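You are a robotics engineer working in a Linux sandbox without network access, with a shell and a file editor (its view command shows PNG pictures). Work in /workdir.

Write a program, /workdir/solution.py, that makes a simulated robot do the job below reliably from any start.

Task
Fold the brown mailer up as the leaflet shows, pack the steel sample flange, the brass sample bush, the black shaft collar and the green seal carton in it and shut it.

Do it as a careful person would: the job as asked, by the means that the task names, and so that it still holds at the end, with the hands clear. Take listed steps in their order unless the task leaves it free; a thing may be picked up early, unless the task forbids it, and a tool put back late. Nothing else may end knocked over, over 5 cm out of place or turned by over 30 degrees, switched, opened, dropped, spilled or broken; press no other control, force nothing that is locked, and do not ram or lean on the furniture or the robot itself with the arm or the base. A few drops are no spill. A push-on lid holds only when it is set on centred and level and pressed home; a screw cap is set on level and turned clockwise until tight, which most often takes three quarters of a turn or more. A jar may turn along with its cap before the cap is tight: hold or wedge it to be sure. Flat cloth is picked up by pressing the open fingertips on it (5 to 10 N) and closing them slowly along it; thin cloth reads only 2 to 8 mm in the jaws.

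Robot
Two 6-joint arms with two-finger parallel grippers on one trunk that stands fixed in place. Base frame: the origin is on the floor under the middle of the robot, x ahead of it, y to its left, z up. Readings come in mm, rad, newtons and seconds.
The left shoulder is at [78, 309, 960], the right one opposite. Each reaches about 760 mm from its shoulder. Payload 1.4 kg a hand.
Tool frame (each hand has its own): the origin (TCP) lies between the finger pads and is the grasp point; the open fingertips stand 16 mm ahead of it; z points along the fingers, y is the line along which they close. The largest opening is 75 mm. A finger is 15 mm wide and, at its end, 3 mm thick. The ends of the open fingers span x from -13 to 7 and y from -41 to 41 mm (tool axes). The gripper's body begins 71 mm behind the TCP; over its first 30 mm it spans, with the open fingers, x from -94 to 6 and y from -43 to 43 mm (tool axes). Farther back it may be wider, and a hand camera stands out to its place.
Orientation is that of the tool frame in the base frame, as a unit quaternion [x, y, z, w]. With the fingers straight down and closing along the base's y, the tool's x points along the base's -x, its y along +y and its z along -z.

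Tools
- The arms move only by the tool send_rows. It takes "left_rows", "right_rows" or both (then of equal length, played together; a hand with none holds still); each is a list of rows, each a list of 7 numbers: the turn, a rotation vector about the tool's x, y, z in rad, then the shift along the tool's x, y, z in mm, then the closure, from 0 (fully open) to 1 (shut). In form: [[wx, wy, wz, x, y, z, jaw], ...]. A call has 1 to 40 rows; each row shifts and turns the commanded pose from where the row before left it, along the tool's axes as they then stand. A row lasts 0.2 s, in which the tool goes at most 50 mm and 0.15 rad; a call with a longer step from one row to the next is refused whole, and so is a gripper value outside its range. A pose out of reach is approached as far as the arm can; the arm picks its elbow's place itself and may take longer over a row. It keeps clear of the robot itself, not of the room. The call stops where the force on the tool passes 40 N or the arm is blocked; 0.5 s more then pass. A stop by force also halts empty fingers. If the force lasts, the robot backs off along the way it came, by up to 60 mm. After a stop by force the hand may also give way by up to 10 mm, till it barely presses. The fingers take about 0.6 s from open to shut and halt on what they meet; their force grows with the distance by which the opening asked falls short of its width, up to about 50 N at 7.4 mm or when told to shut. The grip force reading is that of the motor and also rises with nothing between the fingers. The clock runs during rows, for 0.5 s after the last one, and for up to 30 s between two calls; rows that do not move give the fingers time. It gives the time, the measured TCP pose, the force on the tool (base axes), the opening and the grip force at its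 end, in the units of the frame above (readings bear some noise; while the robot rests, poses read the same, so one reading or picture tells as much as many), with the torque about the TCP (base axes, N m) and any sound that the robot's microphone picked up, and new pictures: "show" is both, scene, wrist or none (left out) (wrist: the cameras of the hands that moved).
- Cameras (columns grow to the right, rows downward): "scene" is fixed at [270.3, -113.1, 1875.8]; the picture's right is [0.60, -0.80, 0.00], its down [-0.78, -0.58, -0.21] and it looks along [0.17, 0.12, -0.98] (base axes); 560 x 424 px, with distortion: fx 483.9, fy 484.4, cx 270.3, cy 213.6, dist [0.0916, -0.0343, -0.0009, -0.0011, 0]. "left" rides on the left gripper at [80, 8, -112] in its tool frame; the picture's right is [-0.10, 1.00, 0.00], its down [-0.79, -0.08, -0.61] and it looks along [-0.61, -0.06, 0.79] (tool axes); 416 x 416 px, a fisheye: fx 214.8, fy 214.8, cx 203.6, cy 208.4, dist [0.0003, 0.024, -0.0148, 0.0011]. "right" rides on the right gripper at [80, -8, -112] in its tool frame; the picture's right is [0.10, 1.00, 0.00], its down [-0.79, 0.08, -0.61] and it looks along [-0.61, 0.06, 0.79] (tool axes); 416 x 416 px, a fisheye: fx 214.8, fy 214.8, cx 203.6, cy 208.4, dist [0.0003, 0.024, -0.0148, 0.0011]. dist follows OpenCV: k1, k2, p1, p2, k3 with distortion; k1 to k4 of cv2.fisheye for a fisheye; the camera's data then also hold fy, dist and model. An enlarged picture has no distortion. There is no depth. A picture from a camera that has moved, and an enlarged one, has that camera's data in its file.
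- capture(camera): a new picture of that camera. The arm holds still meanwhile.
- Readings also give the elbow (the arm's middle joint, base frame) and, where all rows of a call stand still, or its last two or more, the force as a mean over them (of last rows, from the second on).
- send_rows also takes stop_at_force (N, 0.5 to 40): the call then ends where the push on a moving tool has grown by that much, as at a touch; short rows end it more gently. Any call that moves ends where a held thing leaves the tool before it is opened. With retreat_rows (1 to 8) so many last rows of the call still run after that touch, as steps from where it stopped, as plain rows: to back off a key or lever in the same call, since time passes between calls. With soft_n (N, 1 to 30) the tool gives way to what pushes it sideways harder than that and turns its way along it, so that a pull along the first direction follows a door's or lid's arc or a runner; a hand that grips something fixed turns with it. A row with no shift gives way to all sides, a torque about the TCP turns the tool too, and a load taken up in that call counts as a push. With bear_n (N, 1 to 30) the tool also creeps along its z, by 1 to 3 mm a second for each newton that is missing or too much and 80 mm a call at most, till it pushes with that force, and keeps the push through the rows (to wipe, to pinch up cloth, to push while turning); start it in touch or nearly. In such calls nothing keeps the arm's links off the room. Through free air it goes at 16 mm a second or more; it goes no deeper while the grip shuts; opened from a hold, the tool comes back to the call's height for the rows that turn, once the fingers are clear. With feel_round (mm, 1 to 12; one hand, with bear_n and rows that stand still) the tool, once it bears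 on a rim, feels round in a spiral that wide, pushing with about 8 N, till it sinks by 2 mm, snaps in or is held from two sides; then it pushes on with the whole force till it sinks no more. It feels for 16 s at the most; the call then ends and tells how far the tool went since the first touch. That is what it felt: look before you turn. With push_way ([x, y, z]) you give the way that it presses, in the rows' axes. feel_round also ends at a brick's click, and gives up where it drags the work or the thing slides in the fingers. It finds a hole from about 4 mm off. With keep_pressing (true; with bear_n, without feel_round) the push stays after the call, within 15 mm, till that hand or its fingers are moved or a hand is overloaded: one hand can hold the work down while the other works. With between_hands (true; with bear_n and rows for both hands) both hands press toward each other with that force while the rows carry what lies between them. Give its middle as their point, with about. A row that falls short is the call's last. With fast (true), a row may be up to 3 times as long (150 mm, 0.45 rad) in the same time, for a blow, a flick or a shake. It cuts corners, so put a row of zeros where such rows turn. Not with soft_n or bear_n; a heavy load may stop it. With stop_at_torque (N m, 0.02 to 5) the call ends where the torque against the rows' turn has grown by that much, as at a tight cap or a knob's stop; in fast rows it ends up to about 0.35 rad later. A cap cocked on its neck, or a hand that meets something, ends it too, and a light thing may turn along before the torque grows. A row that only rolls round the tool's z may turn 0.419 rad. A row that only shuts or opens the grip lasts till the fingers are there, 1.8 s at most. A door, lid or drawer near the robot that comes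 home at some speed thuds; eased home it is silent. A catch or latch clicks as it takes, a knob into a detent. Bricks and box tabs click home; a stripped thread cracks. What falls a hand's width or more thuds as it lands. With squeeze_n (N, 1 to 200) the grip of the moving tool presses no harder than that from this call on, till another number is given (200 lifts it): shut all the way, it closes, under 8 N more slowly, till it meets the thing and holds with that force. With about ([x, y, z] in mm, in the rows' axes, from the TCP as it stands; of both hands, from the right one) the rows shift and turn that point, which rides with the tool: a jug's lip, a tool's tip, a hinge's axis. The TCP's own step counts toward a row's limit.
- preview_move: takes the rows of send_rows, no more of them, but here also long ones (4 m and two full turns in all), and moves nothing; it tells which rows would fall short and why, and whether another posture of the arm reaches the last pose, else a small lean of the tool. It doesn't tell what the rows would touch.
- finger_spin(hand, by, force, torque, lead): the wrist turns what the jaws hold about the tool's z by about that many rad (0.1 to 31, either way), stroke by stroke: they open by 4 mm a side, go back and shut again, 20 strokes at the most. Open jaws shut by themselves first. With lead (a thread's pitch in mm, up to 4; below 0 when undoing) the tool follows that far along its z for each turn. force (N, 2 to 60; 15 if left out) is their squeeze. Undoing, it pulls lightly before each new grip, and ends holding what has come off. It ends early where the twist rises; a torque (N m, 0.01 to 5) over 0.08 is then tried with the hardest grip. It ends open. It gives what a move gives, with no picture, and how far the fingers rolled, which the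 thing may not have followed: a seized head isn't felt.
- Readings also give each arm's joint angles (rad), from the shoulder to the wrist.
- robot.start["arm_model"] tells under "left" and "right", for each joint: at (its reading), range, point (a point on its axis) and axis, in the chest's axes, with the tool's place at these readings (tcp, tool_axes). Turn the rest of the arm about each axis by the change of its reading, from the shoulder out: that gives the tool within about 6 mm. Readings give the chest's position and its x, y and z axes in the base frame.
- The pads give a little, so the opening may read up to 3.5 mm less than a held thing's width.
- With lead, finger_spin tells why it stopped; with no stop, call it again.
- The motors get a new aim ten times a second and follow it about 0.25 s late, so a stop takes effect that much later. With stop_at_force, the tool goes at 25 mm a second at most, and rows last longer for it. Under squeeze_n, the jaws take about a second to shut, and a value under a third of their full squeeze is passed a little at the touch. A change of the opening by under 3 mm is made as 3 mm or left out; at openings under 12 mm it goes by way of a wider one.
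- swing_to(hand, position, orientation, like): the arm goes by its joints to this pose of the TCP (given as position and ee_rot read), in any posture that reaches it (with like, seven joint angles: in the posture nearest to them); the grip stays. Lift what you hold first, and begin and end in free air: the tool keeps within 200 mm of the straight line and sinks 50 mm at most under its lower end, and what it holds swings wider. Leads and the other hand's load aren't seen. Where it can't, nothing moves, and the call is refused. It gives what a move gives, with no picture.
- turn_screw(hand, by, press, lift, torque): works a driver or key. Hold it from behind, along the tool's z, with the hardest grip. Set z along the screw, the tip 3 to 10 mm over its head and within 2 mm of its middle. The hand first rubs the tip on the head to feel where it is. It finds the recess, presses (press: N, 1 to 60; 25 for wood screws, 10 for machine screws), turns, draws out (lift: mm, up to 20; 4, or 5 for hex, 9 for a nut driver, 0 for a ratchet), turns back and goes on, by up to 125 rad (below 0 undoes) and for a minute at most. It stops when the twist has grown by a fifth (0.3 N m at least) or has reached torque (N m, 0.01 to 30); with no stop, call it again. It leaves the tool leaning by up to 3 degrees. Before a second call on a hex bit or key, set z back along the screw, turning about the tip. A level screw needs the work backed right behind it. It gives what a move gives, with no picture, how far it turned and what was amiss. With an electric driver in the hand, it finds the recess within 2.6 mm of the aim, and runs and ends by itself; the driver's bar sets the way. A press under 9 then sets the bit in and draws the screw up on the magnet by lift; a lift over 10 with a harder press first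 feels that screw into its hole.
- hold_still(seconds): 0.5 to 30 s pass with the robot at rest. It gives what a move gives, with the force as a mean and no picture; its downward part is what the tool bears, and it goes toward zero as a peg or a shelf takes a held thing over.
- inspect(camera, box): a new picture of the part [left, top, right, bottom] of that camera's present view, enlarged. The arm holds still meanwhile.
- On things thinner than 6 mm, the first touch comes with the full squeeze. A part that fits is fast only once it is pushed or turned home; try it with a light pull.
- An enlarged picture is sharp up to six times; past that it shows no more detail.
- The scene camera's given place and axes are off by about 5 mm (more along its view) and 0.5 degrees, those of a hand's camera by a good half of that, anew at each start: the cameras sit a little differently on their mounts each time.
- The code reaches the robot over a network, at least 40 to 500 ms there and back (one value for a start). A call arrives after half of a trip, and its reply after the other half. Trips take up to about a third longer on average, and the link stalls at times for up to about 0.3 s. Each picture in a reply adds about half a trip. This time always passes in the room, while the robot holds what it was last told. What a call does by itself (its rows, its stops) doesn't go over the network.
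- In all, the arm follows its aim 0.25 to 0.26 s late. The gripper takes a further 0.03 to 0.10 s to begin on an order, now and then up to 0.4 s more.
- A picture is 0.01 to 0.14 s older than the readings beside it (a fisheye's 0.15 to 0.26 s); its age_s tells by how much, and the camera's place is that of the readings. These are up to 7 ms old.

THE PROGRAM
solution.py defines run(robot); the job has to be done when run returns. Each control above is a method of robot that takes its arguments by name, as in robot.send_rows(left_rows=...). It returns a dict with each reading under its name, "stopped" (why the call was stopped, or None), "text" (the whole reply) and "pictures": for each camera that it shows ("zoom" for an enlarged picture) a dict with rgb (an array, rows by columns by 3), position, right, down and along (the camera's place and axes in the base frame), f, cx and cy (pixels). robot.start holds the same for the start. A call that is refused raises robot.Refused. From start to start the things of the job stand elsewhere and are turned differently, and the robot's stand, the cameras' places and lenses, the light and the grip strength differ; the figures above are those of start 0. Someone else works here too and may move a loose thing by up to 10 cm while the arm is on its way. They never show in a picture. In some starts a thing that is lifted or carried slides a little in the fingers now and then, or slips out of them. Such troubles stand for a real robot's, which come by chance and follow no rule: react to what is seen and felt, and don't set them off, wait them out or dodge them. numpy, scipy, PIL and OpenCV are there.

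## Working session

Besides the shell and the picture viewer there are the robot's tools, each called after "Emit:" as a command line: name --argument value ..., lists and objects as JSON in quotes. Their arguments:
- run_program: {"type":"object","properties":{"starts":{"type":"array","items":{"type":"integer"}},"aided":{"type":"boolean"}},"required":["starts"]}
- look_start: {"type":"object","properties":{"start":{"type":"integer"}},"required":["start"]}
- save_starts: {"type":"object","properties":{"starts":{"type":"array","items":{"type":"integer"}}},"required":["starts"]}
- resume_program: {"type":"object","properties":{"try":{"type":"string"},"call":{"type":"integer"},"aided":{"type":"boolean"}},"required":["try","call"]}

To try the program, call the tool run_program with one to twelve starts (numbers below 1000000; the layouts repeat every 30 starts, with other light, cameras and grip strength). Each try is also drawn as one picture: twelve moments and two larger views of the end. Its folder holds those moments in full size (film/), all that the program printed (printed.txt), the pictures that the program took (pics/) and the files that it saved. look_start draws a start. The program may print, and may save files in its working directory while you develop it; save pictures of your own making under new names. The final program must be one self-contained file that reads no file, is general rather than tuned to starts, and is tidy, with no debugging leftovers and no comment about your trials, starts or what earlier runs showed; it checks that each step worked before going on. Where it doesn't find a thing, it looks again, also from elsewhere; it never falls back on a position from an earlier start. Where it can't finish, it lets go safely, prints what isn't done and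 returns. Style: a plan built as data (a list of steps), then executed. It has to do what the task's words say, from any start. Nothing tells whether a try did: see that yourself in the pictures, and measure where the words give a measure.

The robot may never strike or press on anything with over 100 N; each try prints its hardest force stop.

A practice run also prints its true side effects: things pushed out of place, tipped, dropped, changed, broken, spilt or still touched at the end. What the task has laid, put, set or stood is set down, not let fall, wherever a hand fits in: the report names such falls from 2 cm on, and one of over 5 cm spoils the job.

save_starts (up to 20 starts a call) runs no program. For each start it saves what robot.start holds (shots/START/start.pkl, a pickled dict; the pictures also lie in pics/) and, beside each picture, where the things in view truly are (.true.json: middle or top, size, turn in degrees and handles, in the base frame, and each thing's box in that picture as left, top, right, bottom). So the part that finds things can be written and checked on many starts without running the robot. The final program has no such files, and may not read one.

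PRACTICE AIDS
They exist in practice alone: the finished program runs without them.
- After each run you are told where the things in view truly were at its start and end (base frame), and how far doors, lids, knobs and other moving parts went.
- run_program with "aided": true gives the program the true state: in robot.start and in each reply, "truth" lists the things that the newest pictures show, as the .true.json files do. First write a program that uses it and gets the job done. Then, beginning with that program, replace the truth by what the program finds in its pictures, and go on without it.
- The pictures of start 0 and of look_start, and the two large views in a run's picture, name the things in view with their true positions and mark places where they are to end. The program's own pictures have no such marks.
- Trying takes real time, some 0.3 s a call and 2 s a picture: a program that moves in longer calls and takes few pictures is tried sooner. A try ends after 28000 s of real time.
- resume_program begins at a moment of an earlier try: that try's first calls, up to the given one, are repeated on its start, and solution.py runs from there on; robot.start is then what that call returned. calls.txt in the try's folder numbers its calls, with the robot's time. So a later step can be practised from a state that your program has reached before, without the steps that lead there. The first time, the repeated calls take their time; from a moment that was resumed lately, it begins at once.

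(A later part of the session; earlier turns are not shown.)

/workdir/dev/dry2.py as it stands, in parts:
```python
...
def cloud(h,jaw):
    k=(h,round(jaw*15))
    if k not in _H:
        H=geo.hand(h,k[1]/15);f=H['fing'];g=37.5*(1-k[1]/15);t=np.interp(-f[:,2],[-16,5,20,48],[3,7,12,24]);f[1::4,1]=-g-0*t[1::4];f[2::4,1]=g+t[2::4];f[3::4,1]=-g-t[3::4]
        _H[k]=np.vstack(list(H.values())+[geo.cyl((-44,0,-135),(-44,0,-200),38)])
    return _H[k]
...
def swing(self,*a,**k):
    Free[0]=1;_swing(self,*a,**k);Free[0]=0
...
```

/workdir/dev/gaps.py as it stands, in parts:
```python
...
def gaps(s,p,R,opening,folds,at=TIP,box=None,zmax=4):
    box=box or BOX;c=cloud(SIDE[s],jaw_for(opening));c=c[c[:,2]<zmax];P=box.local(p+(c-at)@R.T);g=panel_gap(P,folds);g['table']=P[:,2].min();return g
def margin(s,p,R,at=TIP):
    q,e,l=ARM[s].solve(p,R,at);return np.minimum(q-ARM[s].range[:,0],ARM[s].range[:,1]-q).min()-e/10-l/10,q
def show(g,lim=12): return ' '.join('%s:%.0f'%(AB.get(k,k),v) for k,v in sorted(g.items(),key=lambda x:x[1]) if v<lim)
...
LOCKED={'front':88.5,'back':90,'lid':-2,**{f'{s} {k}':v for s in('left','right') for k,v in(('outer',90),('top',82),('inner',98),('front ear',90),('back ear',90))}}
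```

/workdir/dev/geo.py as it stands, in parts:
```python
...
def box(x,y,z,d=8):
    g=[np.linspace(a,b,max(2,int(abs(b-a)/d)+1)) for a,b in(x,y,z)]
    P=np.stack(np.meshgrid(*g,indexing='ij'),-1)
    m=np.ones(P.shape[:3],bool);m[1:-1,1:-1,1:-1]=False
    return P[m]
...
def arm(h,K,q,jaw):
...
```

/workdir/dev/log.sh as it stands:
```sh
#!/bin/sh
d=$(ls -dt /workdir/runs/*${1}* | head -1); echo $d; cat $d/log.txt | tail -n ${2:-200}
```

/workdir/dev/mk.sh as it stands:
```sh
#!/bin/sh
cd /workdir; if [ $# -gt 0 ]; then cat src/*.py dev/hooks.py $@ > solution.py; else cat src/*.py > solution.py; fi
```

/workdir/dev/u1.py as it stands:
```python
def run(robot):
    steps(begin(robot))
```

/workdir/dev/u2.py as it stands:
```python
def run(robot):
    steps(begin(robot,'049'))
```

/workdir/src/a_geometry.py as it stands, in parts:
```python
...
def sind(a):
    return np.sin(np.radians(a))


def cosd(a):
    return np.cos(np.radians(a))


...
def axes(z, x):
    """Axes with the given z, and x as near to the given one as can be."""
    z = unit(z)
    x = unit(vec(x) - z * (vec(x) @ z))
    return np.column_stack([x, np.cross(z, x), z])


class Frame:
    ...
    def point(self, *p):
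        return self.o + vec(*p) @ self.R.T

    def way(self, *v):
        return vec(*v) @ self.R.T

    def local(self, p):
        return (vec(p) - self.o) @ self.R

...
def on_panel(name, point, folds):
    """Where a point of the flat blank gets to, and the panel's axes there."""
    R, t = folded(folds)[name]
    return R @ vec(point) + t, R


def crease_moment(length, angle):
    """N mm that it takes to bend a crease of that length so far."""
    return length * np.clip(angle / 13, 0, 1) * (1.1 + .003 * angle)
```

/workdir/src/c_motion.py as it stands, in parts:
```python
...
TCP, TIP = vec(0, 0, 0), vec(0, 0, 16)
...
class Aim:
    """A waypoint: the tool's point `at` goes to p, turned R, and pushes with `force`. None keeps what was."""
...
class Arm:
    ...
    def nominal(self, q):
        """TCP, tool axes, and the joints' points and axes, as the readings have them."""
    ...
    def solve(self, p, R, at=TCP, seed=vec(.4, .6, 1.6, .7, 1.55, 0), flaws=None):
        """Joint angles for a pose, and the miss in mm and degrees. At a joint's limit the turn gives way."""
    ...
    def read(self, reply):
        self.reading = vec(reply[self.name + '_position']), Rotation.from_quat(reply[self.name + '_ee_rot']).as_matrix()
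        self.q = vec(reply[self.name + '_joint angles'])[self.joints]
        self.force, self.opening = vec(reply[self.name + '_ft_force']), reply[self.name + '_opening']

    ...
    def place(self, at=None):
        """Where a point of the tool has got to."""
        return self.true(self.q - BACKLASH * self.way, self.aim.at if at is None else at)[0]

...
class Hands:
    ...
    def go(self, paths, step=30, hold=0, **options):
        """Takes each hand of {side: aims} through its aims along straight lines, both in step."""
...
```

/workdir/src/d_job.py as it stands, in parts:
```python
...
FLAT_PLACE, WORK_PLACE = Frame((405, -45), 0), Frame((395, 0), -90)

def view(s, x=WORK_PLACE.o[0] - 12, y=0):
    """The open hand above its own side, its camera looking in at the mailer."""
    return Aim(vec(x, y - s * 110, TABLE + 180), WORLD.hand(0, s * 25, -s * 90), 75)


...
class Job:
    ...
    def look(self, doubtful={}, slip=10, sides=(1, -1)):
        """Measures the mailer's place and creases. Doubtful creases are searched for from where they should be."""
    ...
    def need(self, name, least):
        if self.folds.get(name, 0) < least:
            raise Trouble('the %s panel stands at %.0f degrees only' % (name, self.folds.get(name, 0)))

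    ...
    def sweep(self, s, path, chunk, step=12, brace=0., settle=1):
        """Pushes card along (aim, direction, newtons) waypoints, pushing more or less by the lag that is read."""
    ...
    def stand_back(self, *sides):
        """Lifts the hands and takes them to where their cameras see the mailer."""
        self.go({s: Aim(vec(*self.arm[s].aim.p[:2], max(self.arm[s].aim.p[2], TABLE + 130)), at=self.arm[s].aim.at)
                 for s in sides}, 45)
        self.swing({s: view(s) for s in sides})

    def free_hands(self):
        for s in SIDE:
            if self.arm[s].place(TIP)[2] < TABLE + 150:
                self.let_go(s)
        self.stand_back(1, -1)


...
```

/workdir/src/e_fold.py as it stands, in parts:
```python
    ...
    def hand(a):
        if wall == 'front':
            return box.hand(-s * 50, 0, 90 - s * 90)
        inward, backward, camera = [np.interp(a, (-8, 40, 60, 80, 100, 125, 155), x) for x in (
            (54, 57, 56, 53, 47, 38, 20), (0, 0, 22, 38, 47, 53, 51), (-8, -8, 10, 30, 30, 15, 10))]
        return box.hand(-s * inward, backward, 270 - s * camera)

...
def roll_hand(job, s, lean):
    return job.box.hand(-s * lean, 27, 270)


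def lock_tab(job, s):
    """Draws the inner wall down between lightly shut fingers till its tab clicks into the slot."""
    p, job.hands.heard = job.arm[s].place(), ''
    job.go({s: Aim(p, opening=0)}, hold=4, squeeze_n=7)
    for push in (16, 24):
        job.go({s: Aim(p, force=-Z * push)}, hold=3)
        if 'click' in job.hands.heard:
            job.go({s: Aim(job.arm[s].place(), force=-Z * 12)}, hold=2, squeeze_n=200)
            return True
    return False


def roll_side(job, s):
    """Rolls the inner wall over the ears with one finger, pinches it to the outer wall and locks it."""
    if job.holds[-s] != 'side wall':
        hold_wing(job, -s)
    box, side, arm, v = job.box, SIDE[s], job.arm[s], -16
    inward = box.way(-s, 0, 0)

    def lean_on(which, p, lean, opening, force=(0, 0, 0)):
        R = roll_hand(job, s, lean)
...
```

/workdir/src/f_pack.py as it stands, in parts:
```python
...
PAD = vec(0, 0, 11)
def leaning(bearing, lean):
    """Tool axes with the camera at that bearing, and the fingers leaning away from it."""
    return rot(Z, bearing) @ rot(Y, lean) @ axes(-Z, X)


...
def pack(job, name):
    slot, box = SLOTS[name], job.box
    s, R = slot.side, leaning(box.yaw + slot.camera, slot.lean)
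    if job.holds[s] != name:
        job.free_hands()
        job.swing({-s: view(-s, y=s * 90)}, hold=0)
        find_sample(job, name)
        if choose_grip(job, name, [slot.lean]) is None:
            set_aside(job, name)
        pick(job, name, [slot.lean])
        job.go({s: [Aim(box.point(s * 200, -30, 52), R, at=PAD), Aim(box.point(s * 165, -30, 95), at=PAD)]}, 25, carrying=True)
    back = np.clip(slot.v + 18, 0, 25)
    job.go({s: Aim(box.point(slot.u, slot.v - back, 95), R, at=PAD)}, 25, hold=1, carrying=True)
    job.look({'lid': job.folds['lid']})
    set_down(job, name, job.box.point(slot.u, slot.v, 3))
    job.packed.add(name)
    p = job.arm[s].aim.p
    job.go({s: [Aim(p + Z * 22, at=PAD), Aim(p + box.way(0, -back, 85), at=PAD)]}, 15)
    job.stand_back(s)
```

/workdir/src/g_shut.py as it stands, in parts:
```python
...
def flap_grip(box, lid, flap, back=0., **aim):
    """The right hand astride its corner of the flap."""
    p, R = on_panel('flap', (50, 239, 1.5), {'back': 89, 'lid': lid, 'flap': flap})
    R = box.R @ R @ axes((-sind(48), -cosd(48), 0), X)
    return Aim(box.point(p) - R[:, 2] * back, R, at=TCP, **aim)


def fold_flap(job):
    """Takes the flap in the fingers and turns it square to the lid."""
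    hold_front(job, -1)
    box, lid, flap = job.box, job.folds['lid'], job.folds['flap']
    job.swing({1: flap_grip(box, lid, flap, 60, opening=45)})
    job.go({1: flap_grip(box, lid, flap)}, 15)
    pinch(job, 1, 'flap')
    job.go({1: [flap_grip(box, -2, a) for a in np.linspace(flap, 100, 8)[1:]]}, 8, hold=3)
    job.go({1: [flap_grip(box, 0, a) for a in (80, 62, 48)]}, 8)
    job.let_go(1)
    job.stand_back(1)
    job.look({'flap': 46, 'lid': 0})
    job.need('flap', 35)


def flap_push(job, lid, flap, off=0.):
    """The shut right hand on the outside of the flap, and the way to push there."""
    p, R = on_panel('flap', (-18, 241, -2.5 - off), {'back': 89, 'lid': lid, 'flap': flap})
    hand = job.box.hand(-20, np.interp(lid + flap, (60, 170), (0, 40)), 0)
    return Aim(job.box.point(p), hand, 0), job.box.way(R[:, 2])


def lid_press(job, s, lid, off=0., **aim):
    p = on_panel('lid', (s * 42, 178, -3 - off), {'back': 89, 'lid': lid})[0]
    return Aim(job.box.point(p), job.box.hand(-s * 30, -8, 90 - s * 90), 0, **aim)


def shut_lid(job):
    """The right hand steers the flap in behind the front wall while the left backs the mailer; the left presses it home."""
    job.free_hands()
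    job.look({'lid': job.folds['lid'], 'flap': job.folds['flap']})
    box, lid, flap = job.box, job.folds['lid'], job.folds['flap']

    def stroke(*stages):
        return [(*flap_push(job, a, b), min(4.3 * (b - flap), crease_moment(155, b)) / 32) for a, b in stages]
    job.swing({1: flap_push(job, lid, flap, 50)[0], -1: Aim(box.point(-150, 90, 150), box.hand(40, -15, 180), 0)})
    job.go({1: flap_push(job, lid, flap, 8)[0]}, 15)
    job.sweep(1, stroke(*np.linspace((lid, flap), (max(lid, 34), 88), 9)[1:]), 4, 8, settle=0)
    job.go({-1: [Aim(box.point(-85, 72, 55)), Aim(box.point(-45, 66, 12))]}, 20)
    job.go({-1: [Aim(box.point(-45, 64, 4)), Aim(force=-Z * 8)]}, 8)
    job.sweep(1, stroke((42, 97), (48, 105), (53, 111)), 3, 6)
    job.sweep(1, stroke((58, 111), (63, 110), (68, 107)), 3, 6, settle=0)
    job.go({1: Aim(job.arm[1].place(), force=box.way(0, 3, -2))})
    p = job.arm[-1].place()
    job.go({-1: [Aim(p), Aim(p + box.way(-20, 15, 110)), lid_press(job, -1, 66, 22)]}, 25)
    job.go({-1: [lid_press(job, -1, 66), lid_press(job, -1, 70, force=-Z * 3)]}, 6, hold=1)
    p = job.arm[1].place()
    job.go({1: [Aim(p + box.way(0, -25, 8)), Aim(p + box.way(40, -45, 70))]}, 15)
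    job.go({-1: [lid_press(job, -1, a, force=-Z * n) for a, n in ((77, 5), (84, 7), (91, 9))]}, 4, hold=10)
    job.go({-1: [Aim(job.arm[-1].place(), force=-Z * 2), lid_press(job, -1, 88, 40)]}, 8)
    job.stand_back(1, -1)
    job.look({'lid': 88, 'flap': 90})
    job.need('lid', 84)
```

```bash
cd /workdir && cat > /tmp/t.py <<'E'
exec(open('/workdir/dev/gaps.py').read())
for lean in (48,60,70,80):
  o=''
  for a in (0,45,80,100,110):
    f={**LOCKED,'lid':-2,'flap':a,'right wing':91,'left wing':91}
    p,R=on_panel('flap',(50,239,1.5),f);R=BOX.R@R@axes((-sind(lean),-cosd(lean),0),X)
    m,q=margin(1,BOX.point(p),R,TCP);g=gaps(1,BOX.point(p),R,3,f,TCP);g.pop('flap',0)
    o+=' | %d: j%.2f(%d) %s'%(a,m,np.argmin(np.minimum(q-ARM[1].range[:,0],ARM[1].range[:,1]-q))+1,show(g))
  print(lean,o)
print(ARM[1].range)
for tu,tv in ((-20,40),(-20,30),(-35,30),(-35,25),(0,30)):
  for lid,fl in ((53,111),(68,107)):
    f={**LOCKED,'lid':lid,'flap':fl,'right wing':91,'left wing':91}
    p,R=on_panel('flap',(-18,241,-2.5),f);H=BOX.hand(tu,tv,0);c=cloud('right',1)
    print(tu,tv,lid,p,'minx %.0f'%(BOX.point(p)+(c-TIP)@H.T)[:,0].min(),show(gaps(1,BOX.point(p),H,0,f,zmax=8)),'|',show(gaps(1,BOX.point(p),H,0,f,zmax=-10)))
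E
python3 /tmp/t.py
```

```text
48  | 0: j0.76(5)  | 45: j0.67(3)  | 80: j-0.16(4) rw:10 | 100: j-1.86(4) rw:-1 | 110: j-2.68(4) rw:-1
60  | 0: j0.56(5)  | 45: j0.63(3)  | 80: j-0.23(4) rw:7 | 100: j-1.53(4) rw:-1 | 110: j-2.10(4) rw:-1
70  | 0: j0.39(5)  | 45: j0.60(5)  | 80: j-0.20(4) rw:4 | 100: j-1.11(4) rw:-1 | 110: j-1.63(6) rw:-1
80  | 0: j0.25(5)  | 45: j0.39(5)  | 80: j-0.14(4) rw:1 | 100: j-0.64(4) rw:-1 | 110: j-1.19(6) rw:-1
[[-2.6  3. ]
 [-1.5  2.1]
 [ 0.   3.1]
 [-1.5  1.5]
 [ 0.   3.1]
 [-2.1  2.1]]
-20 40 53 [-18.  -40.6  89.7] minx 187 fl:6 | 
-20 40 68 [-18.  -47.5  65.2] minx 180 fl:4 fw:7 | 
-20 30 53 [-18.  -40.6  89.7] minx 215 fl:4 | 
-20 30 68 [-18.  -47.5  65.2] minx 208 fl:3 fw:8 lid:11 | fl:9 lid:11
-35 30 53 [-18.  -40.6  89.7] minx 222 fl:3 | fl:10
-35 30 68 [-18.  -47.5  65.2] minx 215 fl:2 fw:6 lid:9 | fl:7 lid:9
-35 25 53 [-18.  -40.6  89.7] minx 237 fl:2 lid:12 | fl:8 lid:12
-35 25 68 [-18.  -47.5  65.2] minx 230 fl:1 lid:6 fw:7 | fl:5 lid:6
0 30 53 [-18.  -40.6  89.7] minx 214 fl:6 | 
0 30 68 [-18.  -47.5  65.2] minx 207 fl:4 fw:11 lid:12 | fl:11 lid:12
```

```bash
cd /workdir && python3 - <<'E'
p='src/g_shut.py';t=open(p).read()
t=t.replace("axes((-sind(48), -cosd(48), 0), X)","axes((-sind(45), -cosd(45), 0), X)")
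t=t.replace('''    """Takes the flap in the fingers and turns it square to the lid."""''','''    """Takes the flap in the fingers and creases it, but no more than need be: its spring is to hold the lid shut."""''')
t=t.replace('''    job.go({1: [flap_grip(box, -2, a) for a in np.linspace(flap, 100, 8)[1:]]}, 8, hold=3)
    job.go({1: [flap_grip(box, 0, a) for a in (80, 62, 48)]}, 8)''','''    job.go({1: [flap_grip(box, -a / 10, a) for a in np.linspace(flap, 80, 7)[1:]]}, 8, hold=3)
    job.go({1: [flap_grip(box, -2, 60), flap_grip(box, 0, 40)]}, 8)''')
t=t.replace("job.look({'flap': 46, 'lid': 0})\n    job.need('flap', 35)","job.look({'flap': 38, 'lid': 0})\n    job.need('flap', 26)")
t=t.replace("(-18, 241, -2.5 - off)","(0, 241, -2.5 - off)").replace("np.interp(lid + flap, (60, 170), (0, 40))","np.interp(lid + flap, (60, 170), (10, 30))")
t=t.replace("flap_push(job, lid, flap, 50)[0], -1:","flap_push(job, lid, flap, 35)[0], -1:")
t=t.replace("job.sweep(1, stroke(*np.linspace((lid, flap), (max(lid, 34), 88), 9)[1:]), 4, 8, settle=0)","job.sweep(1, stroke(*np.linspace((max(lid, 8), flap + 3), (max(lid, 36), 88), 8)), 4, 8, settle=0)")
t=t.replace("[Aim(p + box.way(0, -25, 8)), Aim(p + box.way(40, -45, 70))]","[Aim(p + box.way(0, -14, 6)), Aim(p + box.way(90, -20, 70), box.hand(-25, 10, 0))]")
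open(p,'w').write(t)
p='src/f_pack.py';t=open(p).read()
t=t.replace("Aim(p + box.way(0, -back, 85), at=PAD)]}, 15)\n    job.stand_back(s)","Aim(p + box.way(0, -back, 85), at=PAD)]}, 15)\n    job.go({s: Aim(box.point(s * 110, -30, 150), at=PAD)})\n    job.stand_back(s)")
open(p,'w').write(t)
p='src/d_job.py';t=open(p).read()
t=t.replace("x=WORK_PLACE.o[0] - 12, y=0","x=WORK_PLACE.o[0] - 20, y=0")
open(p,'w').write(t)
E
python3 dev/dry2.py dev/u1.py 14 -v 2>&1 | sed -n '/13 pack/,$p' | cut -c1-150
```

```text
== c1 t0 13 pack the steel sample flange
  l free_hands:85/let_go:72 g142 h99 t29 x217..433 j0.90 l0 l.fw:5 l.lfe:-1 l.lbe:8 l.lo:1 l.lt:-1 l.li:1 
  l free_hands:85/let_go:73 g121 h99 t55 x199..422 j0.86 l0 l.lt:7 l.li:7 
  rl free_hands:86/stand_back:78 g117 h99 t140 x203..437 j0.64 l0  
  ~rl free_hands:86/stand_back:80 g119 h87 t141 x206..446 j0.64 l0  
  ~r run:2/pack:135 g192 h99 t191 x309..440 j0.54 l0  
  ~l pack:136/find_sample:25 g288 h99 t194 x255..497 j0.66 l0  
  ~l pack:139/pick:90 g400 h99 t98 x252..465 j0.85 l0  
  l pack:139/pick:98 g401 h99 t68 x251..452 j0.88 l0  
  l pick:99/lower:69 g401 h99 t49 x251..452 j0.86 l0  
  l pick:99/lower:70 g402 h99 t23 x250..452 j0.84 l0  
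  l pack:139/pick:100 g403 h99 t23 x250..451 j0.84 l0  
  l pack:139/pick:102 g401 h99 t36 x256..451 j0.85 l0  
  l run:2/pack:140 g268 h99 t59 x258..454 j0.84 l0  
  l run:2/pack:142 g155 h99 t103 x319..424 j0.75 l0  
  l set_down:111/lower:69 g159 h99 t50 x332..440 j0.79 l0 l.lid:7 l.lw:7 
  l set_down:111/lower:70 g168 h99 t24 x342..440 j0.91 l0 l.lid:7 l.lt:7 l.li:7 l.lw:7 
  l pack:144/set_down:113 g171 h99 t24 x342..440 j0.96 l0 l.lid:7 l.lt:7 l.li:7 l.lw:7 
  l run:2/pack:147 g154 h99 t36 x329..440 j0.73 l0 l.lid:7 l.lw:7 
  l run:2/pack:148 g170 h99 t126 x314..421 j0.62 l0  
  l pack:149/stand_back:78 g205 h99 t159 x314..413 j0.62 l0  
  ~l pack:149/stand_back:80 g224 h99 t168 x308..437 j0.63 l0  
== c1 t0 14 pack the brass sample bush
  rl free_hands:86/stand_back:78 g260 h99 t191 x309..437 j0.54 l0  
  ~rl free_hands:86/stand_back:80 g166 h99 t190 x313..440 j0.57 l0  
  ~r run:2/pack:135 g192 h99 t191 x309..440 j0.54 l0  
  ~l pack:136/find_sample:25 g288 h99 t194 x255..497 j0.66 l0  
  ~l pack:139/pick:90 g404 h99 t90 x271..533 j0.83 l0  
  l pack:139/pick:98 g406 h99 t61 x338..533 j0.81 l0  
  l pick:99/lower:69 g406 h99 t41 x338..533 j0.80 l0  
  l pick:99/lower:70 g407 h99 t15 x338..534 j0.80 l0  
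  l pack:139/pick:100 g408 h99 t15 x346..528 j0.80 l0  
  l pack:139/pick:102 g406 h99 t27 x339..528 j0.80 l0  
  l run:2/pack:140 g289 h99 t51 x201..504 j0.32 l0  
  l run:2/pack:142 g125 h99 t97 x209..417 j0.52 l0  
  l set_down:111/lower:69 g128 h99 t42 x245..444 j0.97 l0 l.lid:4 
  l set_down:111/lower:70 g147 h99 t16 x258..444 j0.99 l0 l.lid:3 
  l pack:144/set_down:113 g156 h99 t16 x263..444 j0.99 l0 l.lid:3 
  l run:2/pack:147 g124 h99 t28 x231..444 j0.96 l0 l.lid:4 
  l run:2/pack:148 g148 h99 t114 x202..411 j0.70 l0  
  l pack:149/stand_back:78 g227 h99 t152 x202..388 j0.70 l0  
  ~l pack:149/stand_back:80 g224 h99 t146 x207..446 j0.64 l0  
== c1 t0 15 pack the black shaft collar
  rl free_hands:86/stand_back:78 g260 h99 t190 x309..437 j0.54 l0  
  ~rl free_hands:86/stand_back:80 g166 h99 t190 x315..440 j0.57 l0  
  ~l run:2/pack:135 g192 h99 t191 x309..440 j0.54 l0  
  ~r pack:136/find_sample:25 g288 h99 t194 x255..497 j0.66 l0  
  ~r pack:139/pick:90 g367 h99 t93 x284..582 j0.84 l0  
  r pack:139/pick:98 g367 h99 t66 x373..581 j1.15 l0  
  r pick:99/lower:69 g367 h99 t44 x372..581 j1.19 l0  
  r pick:99/lower:70 g368 h99 t18 x372..581 j1.25 l0  
  r pack:139/pick:100 g369 h99 t18 x372..576 j1.27 l0  
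  r pack:139/pick:102 g367 h99 t31 x378..577 j1.19 l0  
  r run:2/pack:140 g280 h99 t55 x229..552 j0.72 l0  
  r run:2/pack:142 g98 h99 t101 x231..438 j0.90 l0  
  r set_down:111/lower:69 g102 h99 t45 x243..441 j0.96 l0 r.lid:6 r.fl:8 
  r set_down:111/lower:70 g123 h99 t19 x244..441 j1.11 l0 r.fw:4 r.lid:5 
  r pack:144/set_down:113 g132 h99 t19 x244..442 j1.16 l0 r.fw:4 r.lid:5 
  r run:2/pack:147 g97 h99 t31 x241..442 j0.90 l0 r.lid:5 
  r run:2/pack:148 g120 h99 t115 x226..437 j0.92 l0  
  r pack:149/stand_back:78 g217 h99 t157 x226..427 j0.92 l0  
  ~r pack:149/stand_back:80 g220 h99 t157 x231..455 j0.64 l0  
== c1 t0 16 pack the green seal carton
  rl free_hands:86/stand_back:78 g260 h99 t190 x309..437 j0.54 l0  
  ~rl free_hands:86/stand_back:80 g166 h99 t190 x315..440 j0.57 l0  
  ~l run:2/pack:135 g192 h99 t191 x309..440 j0.54 l0  
  ~r pack:136/find_sample:25 g288 h99 t194 x255..497 j0.66 l0  
  ~r set_aside:120/pick:90 g430 h99 t90 x287..615 j0.90 l0  
  r set_aside:120/pick:98 g430 h99 t62 x408..614 j1.25 l0  
  r pick:99/lower:69 g429 h99 t40 x408..614 j1.24 l0  
  r pick:99/lower:70 g429 h99 t14 x407..614 j1.23 l0  
  r set_aside:120/pick:100 g429 h99 t14 x407..608 j1.23 l0  
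  r set_aside:120/pick:102 g429 h99 t27 x409..608 j1.24 l0  
  r pack:138/set_aside:124 g442 h99 t51 x273..583 j0.77 l0  
  r set_down:111/lower:69 g507 h99 t39 x272..465 j0.76 l0  
  r set_down:111/lower:70 g509 h99 t13 x272..465 j0.76 l0  
  r set_aside:125/set_down:113 g512 h99 t13 x272..468 j0.76 l0  
  r pack:138/set_aside:126 g498 h99 t37 x279..468 j0.76 l0  
  ~r pack:139/pick:90 g484 h99 t82 x281..509 j0.87 l0  
  r pack:139/pick:98 g485 h99 t67 x304..509 j1.04 l0  
  r pick:99/lower:69 g486 h99 t45 x304..509 j1.08 l0  
  r pick:99/lower:70 g487 h99 t19 x303..509 j1.11 l0  
  r pack:139/pick:100 g488 h99 t19 x303..504 j1.11 l0  
  r pack:139/pick:102 g486 h99 t32 x309..505 j1.08 l0  
  r run:2/pack:140 g285 h99 t56 x309..500 j0.80 l0  
  r run:2/pack:142 g160 h99 t103 x319..424 j0.82 l0  
  r set_down:111/lower:69 g164 h99 t47 x332..440 j0.86 l0 r.lid:7 r.fl:8 r.rw:7 
  r set_down:111/lower:70 g176 h99 t20 x342..440 j0.99 l0 r.lid:7 r.rw:7 
  r pack:144/set_down:113 g179 h99 t20 x342..440 j1.04 l0 r.fw:5 r.lid:7 r.rw:7 
  r run:2/pack:147 g160 h99 t32 x329..440 j0.81 l0 r.lid:7 r.rw:7 
  r run:2/pack:148 g179 h99 t123 x314..421 j0.68 l0  
  r pack:149/stand_back:78 g222 h99 t158 x314..413 j0.68 l0  
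  ~r pack:149/stand_back:80 g242 h99 t174 x310..437 j0.64 l0  
== c1 t0 17 fold the left wing in
  rl free_hands:86/stand_back:78 g260 h99 t191 x309..437 j0.54 l0  
  ~rl free_hands:86/stand_back:80 g166 h99 t190 x314..440 j0.57 l0  
  ~r fold_wing:6/hold_front:132 g136 h99 t109 x287..418 j0.73 l0  
  r fold_wing:6/hold_front:133 g140 h99 t74 x286..387 j0.90 l0  
  r fold_wing:6/hold_front:134 g139 h99 t30 x291..389 j0.91 l0 r.rt:6 r.ri:6 
  r hold_front:135/pinch:121 g139 h99 t31 x292..389 j0.93 l0 r.fw:-1 r.rt:6 r.ri:6 
  r fold_wing:6/hold_front:136 g146 h99 t31 x266..389 j0.93 l0 r.fw:-1 r.rt:6 r.ri:6 
  ~l run:2/fold_wing:18 g174 h99 t104 x342..557 j0.41 l0  
  l run:2/fold_wing:19 g239 h99 t68 x440..555 j0.45 l0 l.lw:4 
  lr fold_wing:20/sweep:61 g203 h99 t31 x271..542 j0.47 l0 r.fw:-1 r.rt:6 r.ri:6 l.lw:-1 
  lr fold_wing:20/sweep:61 g187 h99 t31 x278..516 j0.47 l0 r.fw:-1 r.rt:6 r.ri:6 
  lr fold_wing:20/sweep:61 g174 h91 t31 x272..506 j0.48 l0 r.fw:-1 r.rt:6 r.ri:6 l.lw:6 
  lr fold_wing:20/sweep:61 g170 h82 t31 x265..512 j0.50 l0 r.fw:-1 r.rt:6 r.ri:6 l.fl:8 l.lw:-1 
  lr run:2/fold_wing:22 g158 h81 t31 x267..506 j0.51 l0 r.fw:-1 r.rt:6 r.ri:6 l.lid:-1 l.fl:-0 l.lw:-1 
  l run:2/fold_wing:23 g162 h83 t69 x397..507 j0.45 l0 l.lid:8 l.fl:7 l.lw:-1 
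  l fold_wing:24/stand_back:78 g253 h99 t104 x400..507 j0.45 l0  
  ~l fold_wing:24/stand_back:80 g152 h99 t121 x308..505 j0.55 l0  
== c1 t0 18 fold the right wing in
  r free_hands:85/let_go:72 g139 h99 t30 x278..389 j0.93 l0 r.fw:-1 r.rt:6 r.ri:6 
  r free_hands:85/let_go:73 g139 h99 t56 x287..388 j0.91 l0  
  rl free_hands:86/stand_back:78 g147 h99 t126 x290..436 j0.64 l0  
  ~rl free_hands:86/stand_back:80 g149 h99 t136 x286..437 j0.64 l0  
  ~l fold_wing:6/hold_front:132 g136 h99 t109 x287..418 j0.73 l0  
  l fold_wing:6/hold_front:133 g140 h99 t74 x286..387 j0.90 l0  
  l fold_wing:6/hold_front:134 g139 h99 t30 x291..389 j0.91 l0 l.lt:6 l.li:6 
  l hold_front:135/pinch:121 g139 h99 t31 x292..389 j0.93 l0 l.fw:-1 l.lt:6 l.li:6 
  l fold_wing:6/hold_front:136 g146 h99 t31 x266..389 j0.93 l0 l.fw:-1 l.lt:6 l.li:6 
  ~r run:2/fold_wing:18 g173 h99 t104 x342..557 j0.41 l0  
  r run:2/fold_wing:19 g239 h99 t68 x440..555 j0.45 l0 r.rw:4 
  rl fold_wing:20/sweep:61 g217 h99 t31 x261..542 j0.47 l0 r.rw:-1 l.fw:-1 l.lt:6 l.li:6 
  rl fold_wing:20/sweep:61 g202 h99 t31 x265..516 j0.47 l0 l.fw:-1 l.lt:6 l.li:6 
  rl fold_wing:20/sweep:61 g189 h87 t31 x258..506 j0.48 l0 r.rw:6 l.fw:-1 l.lt:6 l.li:6 
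  rl fold_wing:20/sweep:61 g185 h77 t31 x250..512 j0.50 l0 r.fl:8 r.rw:-1 l.fw:-1 l.lt:6 l.li:6 
  rl run:2/fold_wing:22 g174 h76 t31 x252..506 j0.51 l0 r.lid:-1 r.fl:-0 r.rw:-1 l.fw:-1 l.lt:6 l.li:6 
  r run:2/fold_wing:23 g177 h78 t69 x397..507 j0.45 l0 r.lid:8 r.fl:7 r.rw:-1 
  r fold_wing:24/stand_back:78 g269 h99 t104 x400..507 j0.45 l0  
  ~r fold_wing:24/stand_back:80 g161 h99 t121 x308..505 j0.55 l0  
== c1 t0 19 fold the flap
  l fold_flap:38/hold_front:136 g157 h99 t31 x266..389 j0.93 l0 l.fw:-1 l.lt:6 l.li:6 
  ~r run:2/fold_flap:40 g165 h99 t196 x344..501 j0.57 l0  
  r run:2/fold_flap:41 g158 h67 t182 x401..500 j0.63 l0  
  r fold_flap:42/pinch:121 g158 h82 t182 x401..499 j0.80 l0 r.fl:-1 
  r run:2/fold_flap:43 g102 h37 t131 x225..493 j0.25 l0 r.fl:-1 
  r run:2/fold_flap:44 g104 h43 t138 x228..450 j0.41 l0 r.fl:7 
  r fold_flap:45/let_go:72 g120 h61 t167 x276..453 j0.74 l0 r.fl:-1 
  r fold_flap:45/let_go:73 g139 h78 t183 x240..441 j0.66 l0  
  r fold_flap:46/stand_back:78 g180 h99 t217 x240..419 j0.66 l0  
  ~r fold_flap:46/stand_back:80 g157 h99 t186 x252..442 j0.64 l0  
== c1 t0 20 shut the lid
  l free_hands:85/let_go:72 g139 h99 t30 x273..389 j0.93 l0 l.fw:-1 l.lt:6 l.li:6 
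  l free_hands:85/let_go:73 g139 h99 t56 x287..388 j0.91 l0  
  rl free_hands:86/stand_back:78 g147 h99 t126 x290..436 j0.64 l0  
  ~rl free_hands:86/stand_back:80 g149 h99 t136 x286..437 j0.64 l0  
  ~rl run:2/shut_lid:71 g128 h73 t155 x337..569 j0.12 l0  
  r run:2/shut_lid:72 g130 h73 t203 x361..486 j0.55 l0  
  r shut_lid:73/sweep:61 g132 h74 t172 x292..469 j0.63 l0 r.fl:-1 
  r shut_lid:73/sweep:61 g146 h99 t134 x249..410 j0.94 l0  
  l run:2/shut_lid:74 g70 h75 t17 x425..565 j0.21 l0 l.lid:-1 l.lw:-1 l.fl:-1 l.bw:1 l.lbe:1 l.lo:1 l.lt:5 l.li:5 
  l run:2/shut_lid:75 g69 h74 t9 x410..543 j0.78 l0 l.bw:-1 l.lid:-1 l.fl:8 l.lbe:-1 l.lo:-1 l.lt:-1 l.li:3 l.lw:-1 
  r shut_lid:76/sweep:61 g70 h74 t98 x229..381 j0.94 l0  
  r shut_lid:77/sweep:61 g74 h81 t74 x220..367 j0.89 l0  
  r run:2/shut_lid:78 g82 h85 t74 x212..360 j0.89 l0  
  l run:2/shut_lid:80 g53 h14 t9 x356..558 j0.41 l0 l.bw:-1 l.lid:-1 l.fl:-1 l.lbe:-1 l.lo:-1 l.lt:-1 l.li:3 l.lw:-1 
  l run:2/shut_lid:81 g44 h5 t96 x339..459 j0.78 l0 l.lid:-1 l.fl:-1 l.lw:-1 <<<
  r run:2/shut_lid:83 g52 h5 t77 x193..368 j0.81 l0  <<<
  l run:2/shut_lid:84 g109 h54 t72 x324..449 j0.88 l0 l.lid:6 l.fl:-1 l.lw:-1 
  l run:2/shut_lid:85 g108 h46 t72 x329..447 j0.81 l0 l.lid:8 l.fl:-1 l.lw:-1 
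  rl shut_lid:86/stand_back:78 g108 h41 t139 x258..447 j0.73 l0 l.fl:-1 
  ~rl shut_lid:86/stand_back:80 g112 h49 t145 x268..452 j0.64 l0 l.fl:-1 <<<
== c1 t0 end
```

```bash
cd /workdir && python3 - <<'E'
p='src/g_shut.py';t=open(p).read()
a=t.index("def lid_press")
t=t[:a]+'''def lid_press(job, lid, push=0., off=0., back=0.):
    """The shut left hand on the lid, pressing down and holding the mailer from sliding back."""
    p = on_panel('lid', (-40, 155, -3 - off), {'back': 89, 'lid': lid})[0]
    return Aim(job.box.point(p), job.box.hand(32, -18, 180), 0, job.box.way(0, -back, -push))


def shut_lid(job):
    """The right hand steers the flap in behind the front wall; the left follows on the lid and presses it home."""
    job.free_hands()
    job.look({'lid': job.folds['lid'], 'flap': job.folds['flap']})
    box, lid, flap = job.box, job.folds['lid'], job.folds['flap']

    def stroke(*stages):
        return [(*flap_push(job, a, b), min(4.3 * (b - flap), crease_moment(155, b)) / 32) for a, b in stages]
    job.swing({1: flap_push(job, lid, flap, 35)[0], -1: Aim(box.point(-150, 30, 150), box.hand(32, -10, 180), 0)})
    job.go({1: flap_push(job, lid, flap, 8)[0]}, 15)
    job.sweep(1, stroke(*np.linspace((max(lid, 8), flap + 3), (max(lid, 45), 92), 9)), 3, 8, settle=0)
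    job.go({-1: lid_press(job, 45, off=25)}, 20)
    job.go({-1: [lid_press(job, 45), lid_press(job, 46, 5, back=2)]}, 6)
    for stages in (((48, 100), (51, 106), (53, 111)), ((57, 111), (60, 111)), ((64, 110), (68, 107))):
        job.go({-1: lid_press(job, stages[-1][0], 6, back=2.5)}, 6)
        job.sweep(1, stroke(*stages), 3, 6, settle=int(stages[0][0] < 50))
    job.go({-1: lid_press(job, 71, 7), 1: Aim(job.arm[1].place())}, 6)
    p = job.arm[1].place()
    job.go({1: [Aim(p + box.way(0, -14, 6)), Aim(p + box.way(90, -20, 70), box.hand(-25, 10, 0))]}, 15)
    job.go({-1: [lid_press(job, a, n) for a, n in ((77, 9), (84, 12), (91, 15))]}, 4, hold=10)
    job.go({-1: [Aim(job.arm[-1].place(), force=-Z * 2), lid_press(job, 88, off=40)]}, 8)
    job.stand_back(1, -1)
    job.look({'lid': 88, 'flap': 90})
    job.need('lid', 84)
'''
open(p,'w').write(t)
E
python3 dev/dry2.py dev/u1.py 14 2>&1 | sed -n '/13 pack/,$p' | cut -c1-150; sh dev/mk.sh dev/u2.py
```

```text
== c1 t0 13 pack the steel sample flange
== c1 t0 14 pack the brass sample bush
== c1 t0 15 pack the black shaft collar
== c1 t0 16 pack the green seal carton
== c1 t0 17 fold the left wing in
== c1 t0 18 fold the right wing in
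== c1 t0 19 fold the flap
== c1 t0 20 shut the lid
  ~rl shut_lid:85/stand_back:80 g126 h50 t140 x268..490 j0.47 l0 l.lid:-1 l.fl:-1 l.lw:6 
== c1 t0 end
```

Emit:
resume_program --try "049_start14" --call 243 --aided true

```text
start 14: the program ran to its end; ended at 540 s after 15 calls; force stops 0; side effects: sample box right side is still touched; sample box right inner is still touched; sample box left side is still touched; sample box left inner is still touched; picture: runs/050_start14/film.png
truly, at the start (base frame, mm): brown mailer middle [414.0, -15.0, 721.0], turned -84.0 degrees; steel sample flange middle [363.0, 288.0, 729.0], turned -167.0 degrees; brown mailer inside top [418.0, -15.0, 723.0], turned -84.0 degrees; brass sample bush middle [500.0, 265.0, 730.0], turned 93.0 degrees; black shaft collar middle [505.0, -233.0, 729.0], turned 64.0 degrees; green seal carton middle [566.0, -346.0, 729.0], turned -19.0 degrees; brown mailer left front ear middle [324.0, 89.0, 721.0], turned to -0.0 degrees (shut 90.0, open 0.0); brown mailer left outer wall middle [402.0, 107.0, 721.0], turned to -0.0 degrees (shut 90.0, open 0.0); brown mailer left wall top middle [398.0, 139.0, 721.0], turned to -0.0 degrees (shut 90.0, open 0.0); brown mailer left inner wall middle [395.0, 170.0, 721.0], turned to -0.0 degrees (shut 90.0, open 0.0); brown mailer front wall middle [334.0, -23.0, 721.0], turned to 0.0 degrees (shut 90.0, open 0.0); brown mailer left back ear middle [481.0, 105.0, 721.0], turned to 0.0 degrees (shut 90.0, open 0.0); brown mailer back wall middle [494.0, -7.0, 721.0], turned to -0.0 degrees (shut 90.0, open 0.0); brown mailer right front ear middle [347.0, -135.0, 721.0], turned to -0.0 degrees (shut 90.0, open 0.0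); brown mailer left lid wing middle [563.0, 104.0, 721.0], turned to 0.0 degrees (shut 90.0, open 0.0); brown mailer right outer wall middle [427.0, -137.0, 721.0], turned to -0.0 degrees (shut 90.0, open 0.0)
truly, at the end (base frame, mm): brown mailer middle [417.0, 6.0, 721.0], turned -91.0 degrees; brown mailer inside top [421.0, 6.0, 723.0], turned -91.0 degrees; brass sample bush middle [500.0, 265.0, 730.0], turned 93.0 degrees; black shaft collar middle [513.0, -240.0, 729.0], turned 55.0 degrees; green seal carton middle [566.0, -346.0, 729.0], turned -19.0 degrees; brown mailer left front ear middle [389.0, 96.0, 750.0], turned to 89.5 degrees (shut 90.0, open 0.0); brown mailer right front ear middle [385.0, -84.0, 750.0], turned to 89.5 degrees (shut 90.0, open 0.0); brown mailer right outer wall middle [414.0, -88.0, 751.0], turned to 90.0 degrees (shut 90.0, open 0.0); brown mailer right inner wall middle [415.0, -81.0, 752.0], turned to 97.6 degrees (shut 90.0, open 0.0); brown mailer left inner wall middle [418.0, 93.0, 753.0], turned to 102.4 degrees (shut 90.0, open 0.0); brown mailer left outer wall middle [419.0, 99.0, 751.0], turned to 89.7 degrees (shut 90.0, open 0.0); brown mailer left wall top middle [418.0, 96.0, 780.0], turned to 77.9 degrees (shut 90.0, open 0.0); brown mailer right wall top middle [415.0, -84.0, 780.0], turned to 82.9 degrees (shut 90.0, open 0.0); brown mailer left back ear middle [447.0, 95.0, 749.0], turned to 89.5 degrees (shut 90.0, open 0.0); brown mailer front wall middle [364.0, 7.0, 750.0], turned to 88.4 degrees (shut 90.0, open 0.0); brown mailer left lid wing middle [471.0, 108.0, 830.0], turned to -0.8 degrees (shut 90.0, open 0.0)
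truly, parts that move: brown mailer left front ear turns from 90 (shut) to 0 (open) degrees: -0 at the start, -0 to 90 on the way, 89.5 at the end; brown mailer left outer wall turns from 90 (shut) to 0 (open) degrees: -0 at the start, -0 to 90.4 on the way, 89.7 at the end; brown mailer left wall top turns from 90 (shut) to 0 (open) degrees: -0 at the start, -0 to 98.6 on the way, 77.9 at the end; brown mailer left inner wall turns from 90 (shut) to 0 (open) degrees: -0 at the start, -0 to 108.5 on the way, 102.4 at the end; brown mailer front wall turns from 90 (shut) to 0 (open) degrees: 0 at the start, 0 to 88.4 on the way, 88.4 at the end; brown mailer left back ear turns from 90 (shut) to 0 (open) degrees: 0 at the start, 0 to 90 on the way, 89.5 at the end; brown mailer back wall turns from 90 (shut) to 0 (open) degrees: -0 at the start, -0 to 92.7 on the way, 91.2 at the end; brown mailer right front ear turns from 90 (shut) to 0 (open) degrees: -0 at the start, -0 to 90.1 on the way, 89.5 at the end
```

```bash
cd /workdir && sh dev/log.sh
```

```text
/workdir/runs/050_start14
resumed at 511.1 511.9 step 12
== c243 t512 12 roll and lock the left side
c244 L -225,-19,125 e0,-3,0 F0,-0,1 lfe=84 lo=39 fw=88 lbe=86 bw=91 rfe=90 ro=90 ri=98 rt=83 rbe=90 @417,6,-91,0
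c245 L -174,-20,61 e1,-4,-1 F-1,-0,1 lo=43
c246 L -129,-21,90 e5,-5,0 F-1,1,-1 lfe=87 lo=69 lt=2
c247 L -81,-21,94 e-1,-5,-2 F-4,-3,1 lfe=90 lo=90 lt=15 li=12 lbe=90
c248 L -65,-21,80 e-4,-5,-3 F-2,-1,2 lt=46
c249 L -55,-22,56 e0,-6,-2 F0,0,3 op70 lt=89
c250 L -58,-20,47 e0,-4,1 F-0,1,4 op62 lt=99 li=16
c251 L -59,-22,44 e-1,-6,-3 F1,-0,1 op45 li=20
c252 L -97,-17,22 e-0,0,3 F0,1,1 op30 li=47
c253 L -83,-18,22 e-2,-5,2 F-2,-4,3 op28 li=58
c254 L -89,-16,24 e1,-3,4 F5,2,2 op11 lt=69 li=108
c255 L -91,-17,23 e-1,-4,3 F-2,-4,3 op9 lt=73
c256 L -90,-17,24 e1,-0,1 F1,3,-2 op9
c257 L -92,-21,22 e-2,-4,-2 F3,4,12 op9 li=106
c258 L -95,-24,19 e-4,-7,-4 F2,4,16 op9 lt=78 li=102
TROUBLE the tab has not clicked
== c258 t540 trouble
```

```bash
cd /workdir && python3 - <<'E'
p='src/e_fold.py';t=open(p).read()
a=t.index("def lock_tab");b=t.index("def roll_side")
t=t[:a]+'''def lock_tab(job, s):
    """Draws the inner wall down, by rocking the fingers and by sliding them, till its tab clicks into the slot."""
    arm, job.hands.heard = job.arm[s], ''
    job.go({s: Aim(arm.place(), opening=0)}, hold=2, squeeze_n=200)
    job.go({s: Aim(arm.aim.p, roll_hand(job, s, -8), force=-Z * 10)}, hold=2)
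    for squeeze, push in ((8, 19), (11, 27), (14, 34)):
        if 'click' not in job.hands.heard:
            job.go({s: Aim(arm.place(), roll_hand(job, s, -2))}, hold=3, squeeze_n=squeeze)
            job.go({s: Aim(force=-Z * push)}, hold=3)
    job.go({s: Aim(arm.place(), roll_hand(job, s, 0), force=-Z * 12)}, hold=2, squeeze_n=200)
    return 'click' in job.hands.heard


'''+t[b:]
open(p,'w').write(t)
E
python3 dev/dry2.py dev/u1.py 14 2>&1 | sed -n '/11 roll/,/14 pack/p' | cut -c1-150; sh dev/mk.sh dev/u2.py
```

```text
== c1 t0 11 roll and lock the right side
== c1 t0 12 roll and lock the left side
  l roll_side:302/lock_tab:262 g31 h69 t29 x216..434 j0.94 l0  
== c1 t0 13 pack the steel sample flange
== c1 t0 14 pack the brass sample bush
```

Emit:
resume_program --try "049_start14" --call 243 --aided true

```text
start 14: the program ran to its end; ended at 592 s after 44 calls; force stops 0; side effects: sample flange is still touched; picture: runs/051_start14/film.png
truly, at the start (base frame, mm): brown mailer middle [414.0, -15.0, 721.0], turned -84.0 degrees; steel sample flange middle [363.0, 288.0, 729.0], turned -167.0 degrees; brown mailer inside top [418.0, -15.0, 723.0], turned -84.0 degrees; brass sample bush middle [500.0, 265.0, 730.0], turned 93.0 degrees; black shaft collar middle [505.0, -233.0, 729.0], turned 64.0 degrees; green seal carton middle [566.0, -346.0, 729.0], turned -19.0 degrees; brown mailer left front ear middle [324.0, 89.0, 721.0], turned to -0.0 degrees (shut 90.0, open 0.0); brown mailer left outer wall middle [402.0, 107.0, 721.0], turned to -0.0 degrees (shut 90.0, open 0.0); brown mailer left wall top middle [398.0, 139.0, 721.0], turned to -0.0 degrees (shut 90.0, open 0.0); brown mailer left inner wall middle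 [395.0, 170.0, 721.0], turned to -0.0 degrees (shut 90.0, open 0.0); brown mailer front wall middle [334.0, -23.0, 721.0], turned to 0.0 degrees (shut 90.0, open 0.0); brown mailer left back ear middle [481.0, 105.0, 721.0], turned to 0.0 degrees (shut 90.0, open 0.0); brown mailer back wall middle [494.0, -7.0, 721.0], turned to -0.0 degrees (shut 90.0, open 0.0); brown mailer right front ear middle [347.0, -135.0, 721.0], turned to -0.0 degrees (shut 90.0, open 0.0); brown mailer left lid wing middle [563.0, 104.0, 721.0], turned to 0.0 degrees (shut 90.0, open 0.0); brown mailer right outer wall middle [427.0, -137.0, 721.0], turned to -0.0 degrees (shut 90.0, open 0.0)
truly, at the end (base frame, mm): brown mailer middle [412.0, 9.0, 721.0], turned -91.0 degrees; steel sample flange middle [406.0, 65.0, 808.0], turned 119.0 degrees; brown mailer inside top [416.0, 8.0, 723.0], turned -91.0 degrees; brass sample bush middle [500.0, 265.0, 730.0], turned 93.0 degrees; black shaft collar middle [513.0, -240.0, 729.0], turned 55.0 degrees; green seal carton middle [566.0, -346.0, 729.0], turned -19.0 degrees; brown mailer left wall top middle [413.0, 99.0, 780.0], turned to 82.2 degrees (shut 90.0, open 0.0); brown mailer left lid wing middle [465.0, 111.0, 830.0], turned to -0.8 degrees (shut 90.0, open 0.0); brown mailer left inner wall middle [413.0, 95.0, 752.0], turned to 97.1 degrees (shut 90.0, open 0.0); brown mailer left outer wall middle [413.0, 102.0, 751.0], turned to 89.6 degrees (shut 90.0, open 0.0); brown mailer lid middle [464.0, 8.0, 829.0], turned to -1.8 degrees (shut 90.0, open 0.0); brown mailer front wall middle [360.0, 9.0, 750.0], turned to 89.3 degrees (shut 90.0, open 0.0); brown mailer back wall middle [463.0, 8.0, 751.0], turned to 90.6 degrees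 (shut 90.0, open 0.0); brown mailer tuck flap middle [465.0, 8.0, 905.0], turned to -0.6 degrees (shut 90.0, open 0.0); brown mailer right lid wing middle [463.0, -95.0, 830.0], turned to -1.4 degrees (shut 90.0, open 0.0); brown mailer right wall top middle [411.0, -82.0, 780.0], turned to 82.4 degrees (shut 90.0, open 0.0)
truly, parts that move: brown mailer left front ear turns from 90 (shut) to 0 (open) degrees: -0 at the start, -0 to 90 on the way, 89.4 at the end; brown mailer left outer wall turns from 90 (shut) to 0 (open) degrees: -0 at the start, -0 to 90.5 on the way, 89.6 at the end; brown mailer left wall top turns from 90 (shut) to 0 (open) degrees: -0 at the start, -0 to 98.6 on the way, 82.2 at the end; brown mailer left inner wall turns from 90 (shut) to 0 (open) degrees: -0 at the start, -0 to 109.6 on the way, 97.1 at the end; brown mailer front wall turns from 90 (shut) to 0 (open) degrees: 0 at the start, 0 to 89.3 on the way, 89.3 at the end; brown mailer left back ear turns from 90 (shut) to 0 (open) degrees: 0 at the start, 0 to 90 on the way, 89.5 at the end; brown mailer back wall turns from 90 (shut) to 0 (open) degrees: -0 at the start, -0 to 91.3 on the way, 90.6 at the end; brown mailer right front ear turns from 90 (shut) to 0 (open) degrees: -0 at the start, -0 to 89.8 on the way, 89.4 at the end
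```

```bash
cd /workdir && sh dev/log.sh | sed -n '12,$p'
```

```text
c252 L -97,-17,23 e-0,-1,3 F-1,-0,1 op30 li=46
c253 L -83,-17,23 e-2,-4,3 F-2,-1,1 op28 li=57
c254 L -88,-16,24 e1,-3,4 F6,2,2 op11 lt=69 li=109
c255 L -90,-15,24 e-0,-2,4 F-2,-1,3 op9
c256 L -91,-18,24 e-0,-2,-0 F3,5,-3 op9
c257 L -92,-21,24 e-2,-6,-1 F-8,-3,10 op10 lt=76 li=104
c258 L -91,-20,25 e1,2,1 F1,1,-1 op10
   !! heard: click
c259 L -92,-32,15 e0,-11,-9 F1,4,8 op10 lt=82 li=98 @415,7,-90,0
c260 L -93,-30,15 e-1,2,0 F1,6,9 op9
c261 R 87,-8,12 e-1,2,1 F1,-2,1 op30
c262 R 90,-43,86 e1,1,-2 F-2,2,-1 op30
c263 R 90,-44,128 e1,0,-2 F-0,1,-1 op30
c264 @413,7,-90,0
   look c266 err -2,0,0.4
== c266 t552 13 pack the steel sample flange
c267 L -88,-25,18 e1,1,2 F-0,-0,-1 op31 @411,7,-90,0
c268 L -88,-62,95 e2,-2,2 F0,1,-2 op31
c269 L -88,-62,133 e2,-3,3 F1,1,-1 op31
c274 L -279,-53,88 e2,-4,-2 F-1,1,1 op52
c276 L -279,-54,59 e2,-4,-1 F0,0,1 op52
c277 L -278,-53,41 e2,-4,0 F-1,-0,-0 op52
c278 L -281,-52,15 e1,-5,1 F1,-1,1 op52
c279 L -282,-53,13 e0,-6,-2 F-0,-1,2 op30 [flange 364,289,10]
c280 L -282,-52,47 e1,-5,-3 F-1,-1,-2 op30 [flange 365,289,44]
c281 L -163,-35,93 e2,-5,-2 F-1,1,-2 op30 [flange 379,170,89 tilt 1]
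c282 L -57,-23,92 e-0,-5,-3 F-1,-1,-0 op30 [flange in -57,-20,87]
   look c284 err -0,-1,-0.4 lid 1(-2)
c285 L -55,-1,47 e2,3,5 F-1,-2,0 op30 @411,7,-90,2 [flange in -54,0,42 tilt 2]
   !! the left forearm leant on something, up to 8 N
c286 L -41,23,37 e18,30,25 F1,-0,1 op30 @411,6,-91,4 [flange in -41,25,33 tilt 9]
   !! the left forearm leant on something, up to 8 N
c287 L -57,-6,93 e-0,-2,-3 F0,-1,-3 op30 @412,9,-91,0 [flange in -56,-7,88]
TROUBLE something is under the hand
== c287 t592 trouble
```

```bash
cd /workdir && ls runs/051*/film runs/051*/pics | head -60; sed -n 1,3p runs/051*/calls.txt; python3 - <<'E'
exec(open('/workdir/dev/gaps.py').read())
a=ARM[-1];R=leaning(-90+180,10);q=a.solve(BOX.point(-57,-4,18),R,PAD)[0];p,R,P,W=a.nominal(q)
print(q);print(BOX.local(P));print(W@BOX.R);print((P-p)@R)
E
```

```text
runs/051_start14/film:
00_511s.png
01_511s.png
02_539s.png
03_539s.png
04_539s.png
05_539s.png
06_568s.png
07_568s.png
08_568s.png
09_568s.png
10_592s.png
11_592s.png

runs/051_start14/pics:
290_left.json
290_left.png
313_right.json
313_right.png
314_left.json
314_left.png
322_left.json
322_left.png
324_left.json
324_left.png
332_right.json
332_right.png
333_left.json
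333_left.png
1 0.9 s send_rows
2 4.1 s send_rows
3 4.4 s capture
[ 0.7  0.8  1.7  0.6  1.4 -0.9]
[[-300.  -335.   199.3]
 [-287.8 -319.1  240.2]
 [-172.6 -170.   425.2]
 [ -49.2  -10.2  273.9]
 [ -20.4   27.1  204.6]
 [ -38.3   -4.   165.6]]
[[ 0.   0.  -1. ]
 [-0.8  0.6  0. ]
 [-0.8  0.6  0. ]
 [-0.8  0.6 -0. ]
 [ 0.6  0.8  0.1]
 [-0.2 -0.   1. ]]
[[ 207.8 -331.  -209.7]
 [ 188.7 -315.1 -247.9]
 [  43.1 -166.  -410. ]
 [ -52.1   -6.2 -239.7]
 [ -68.5   31.1 -166.4]
 [ -44.     0.  -131.1]]
```

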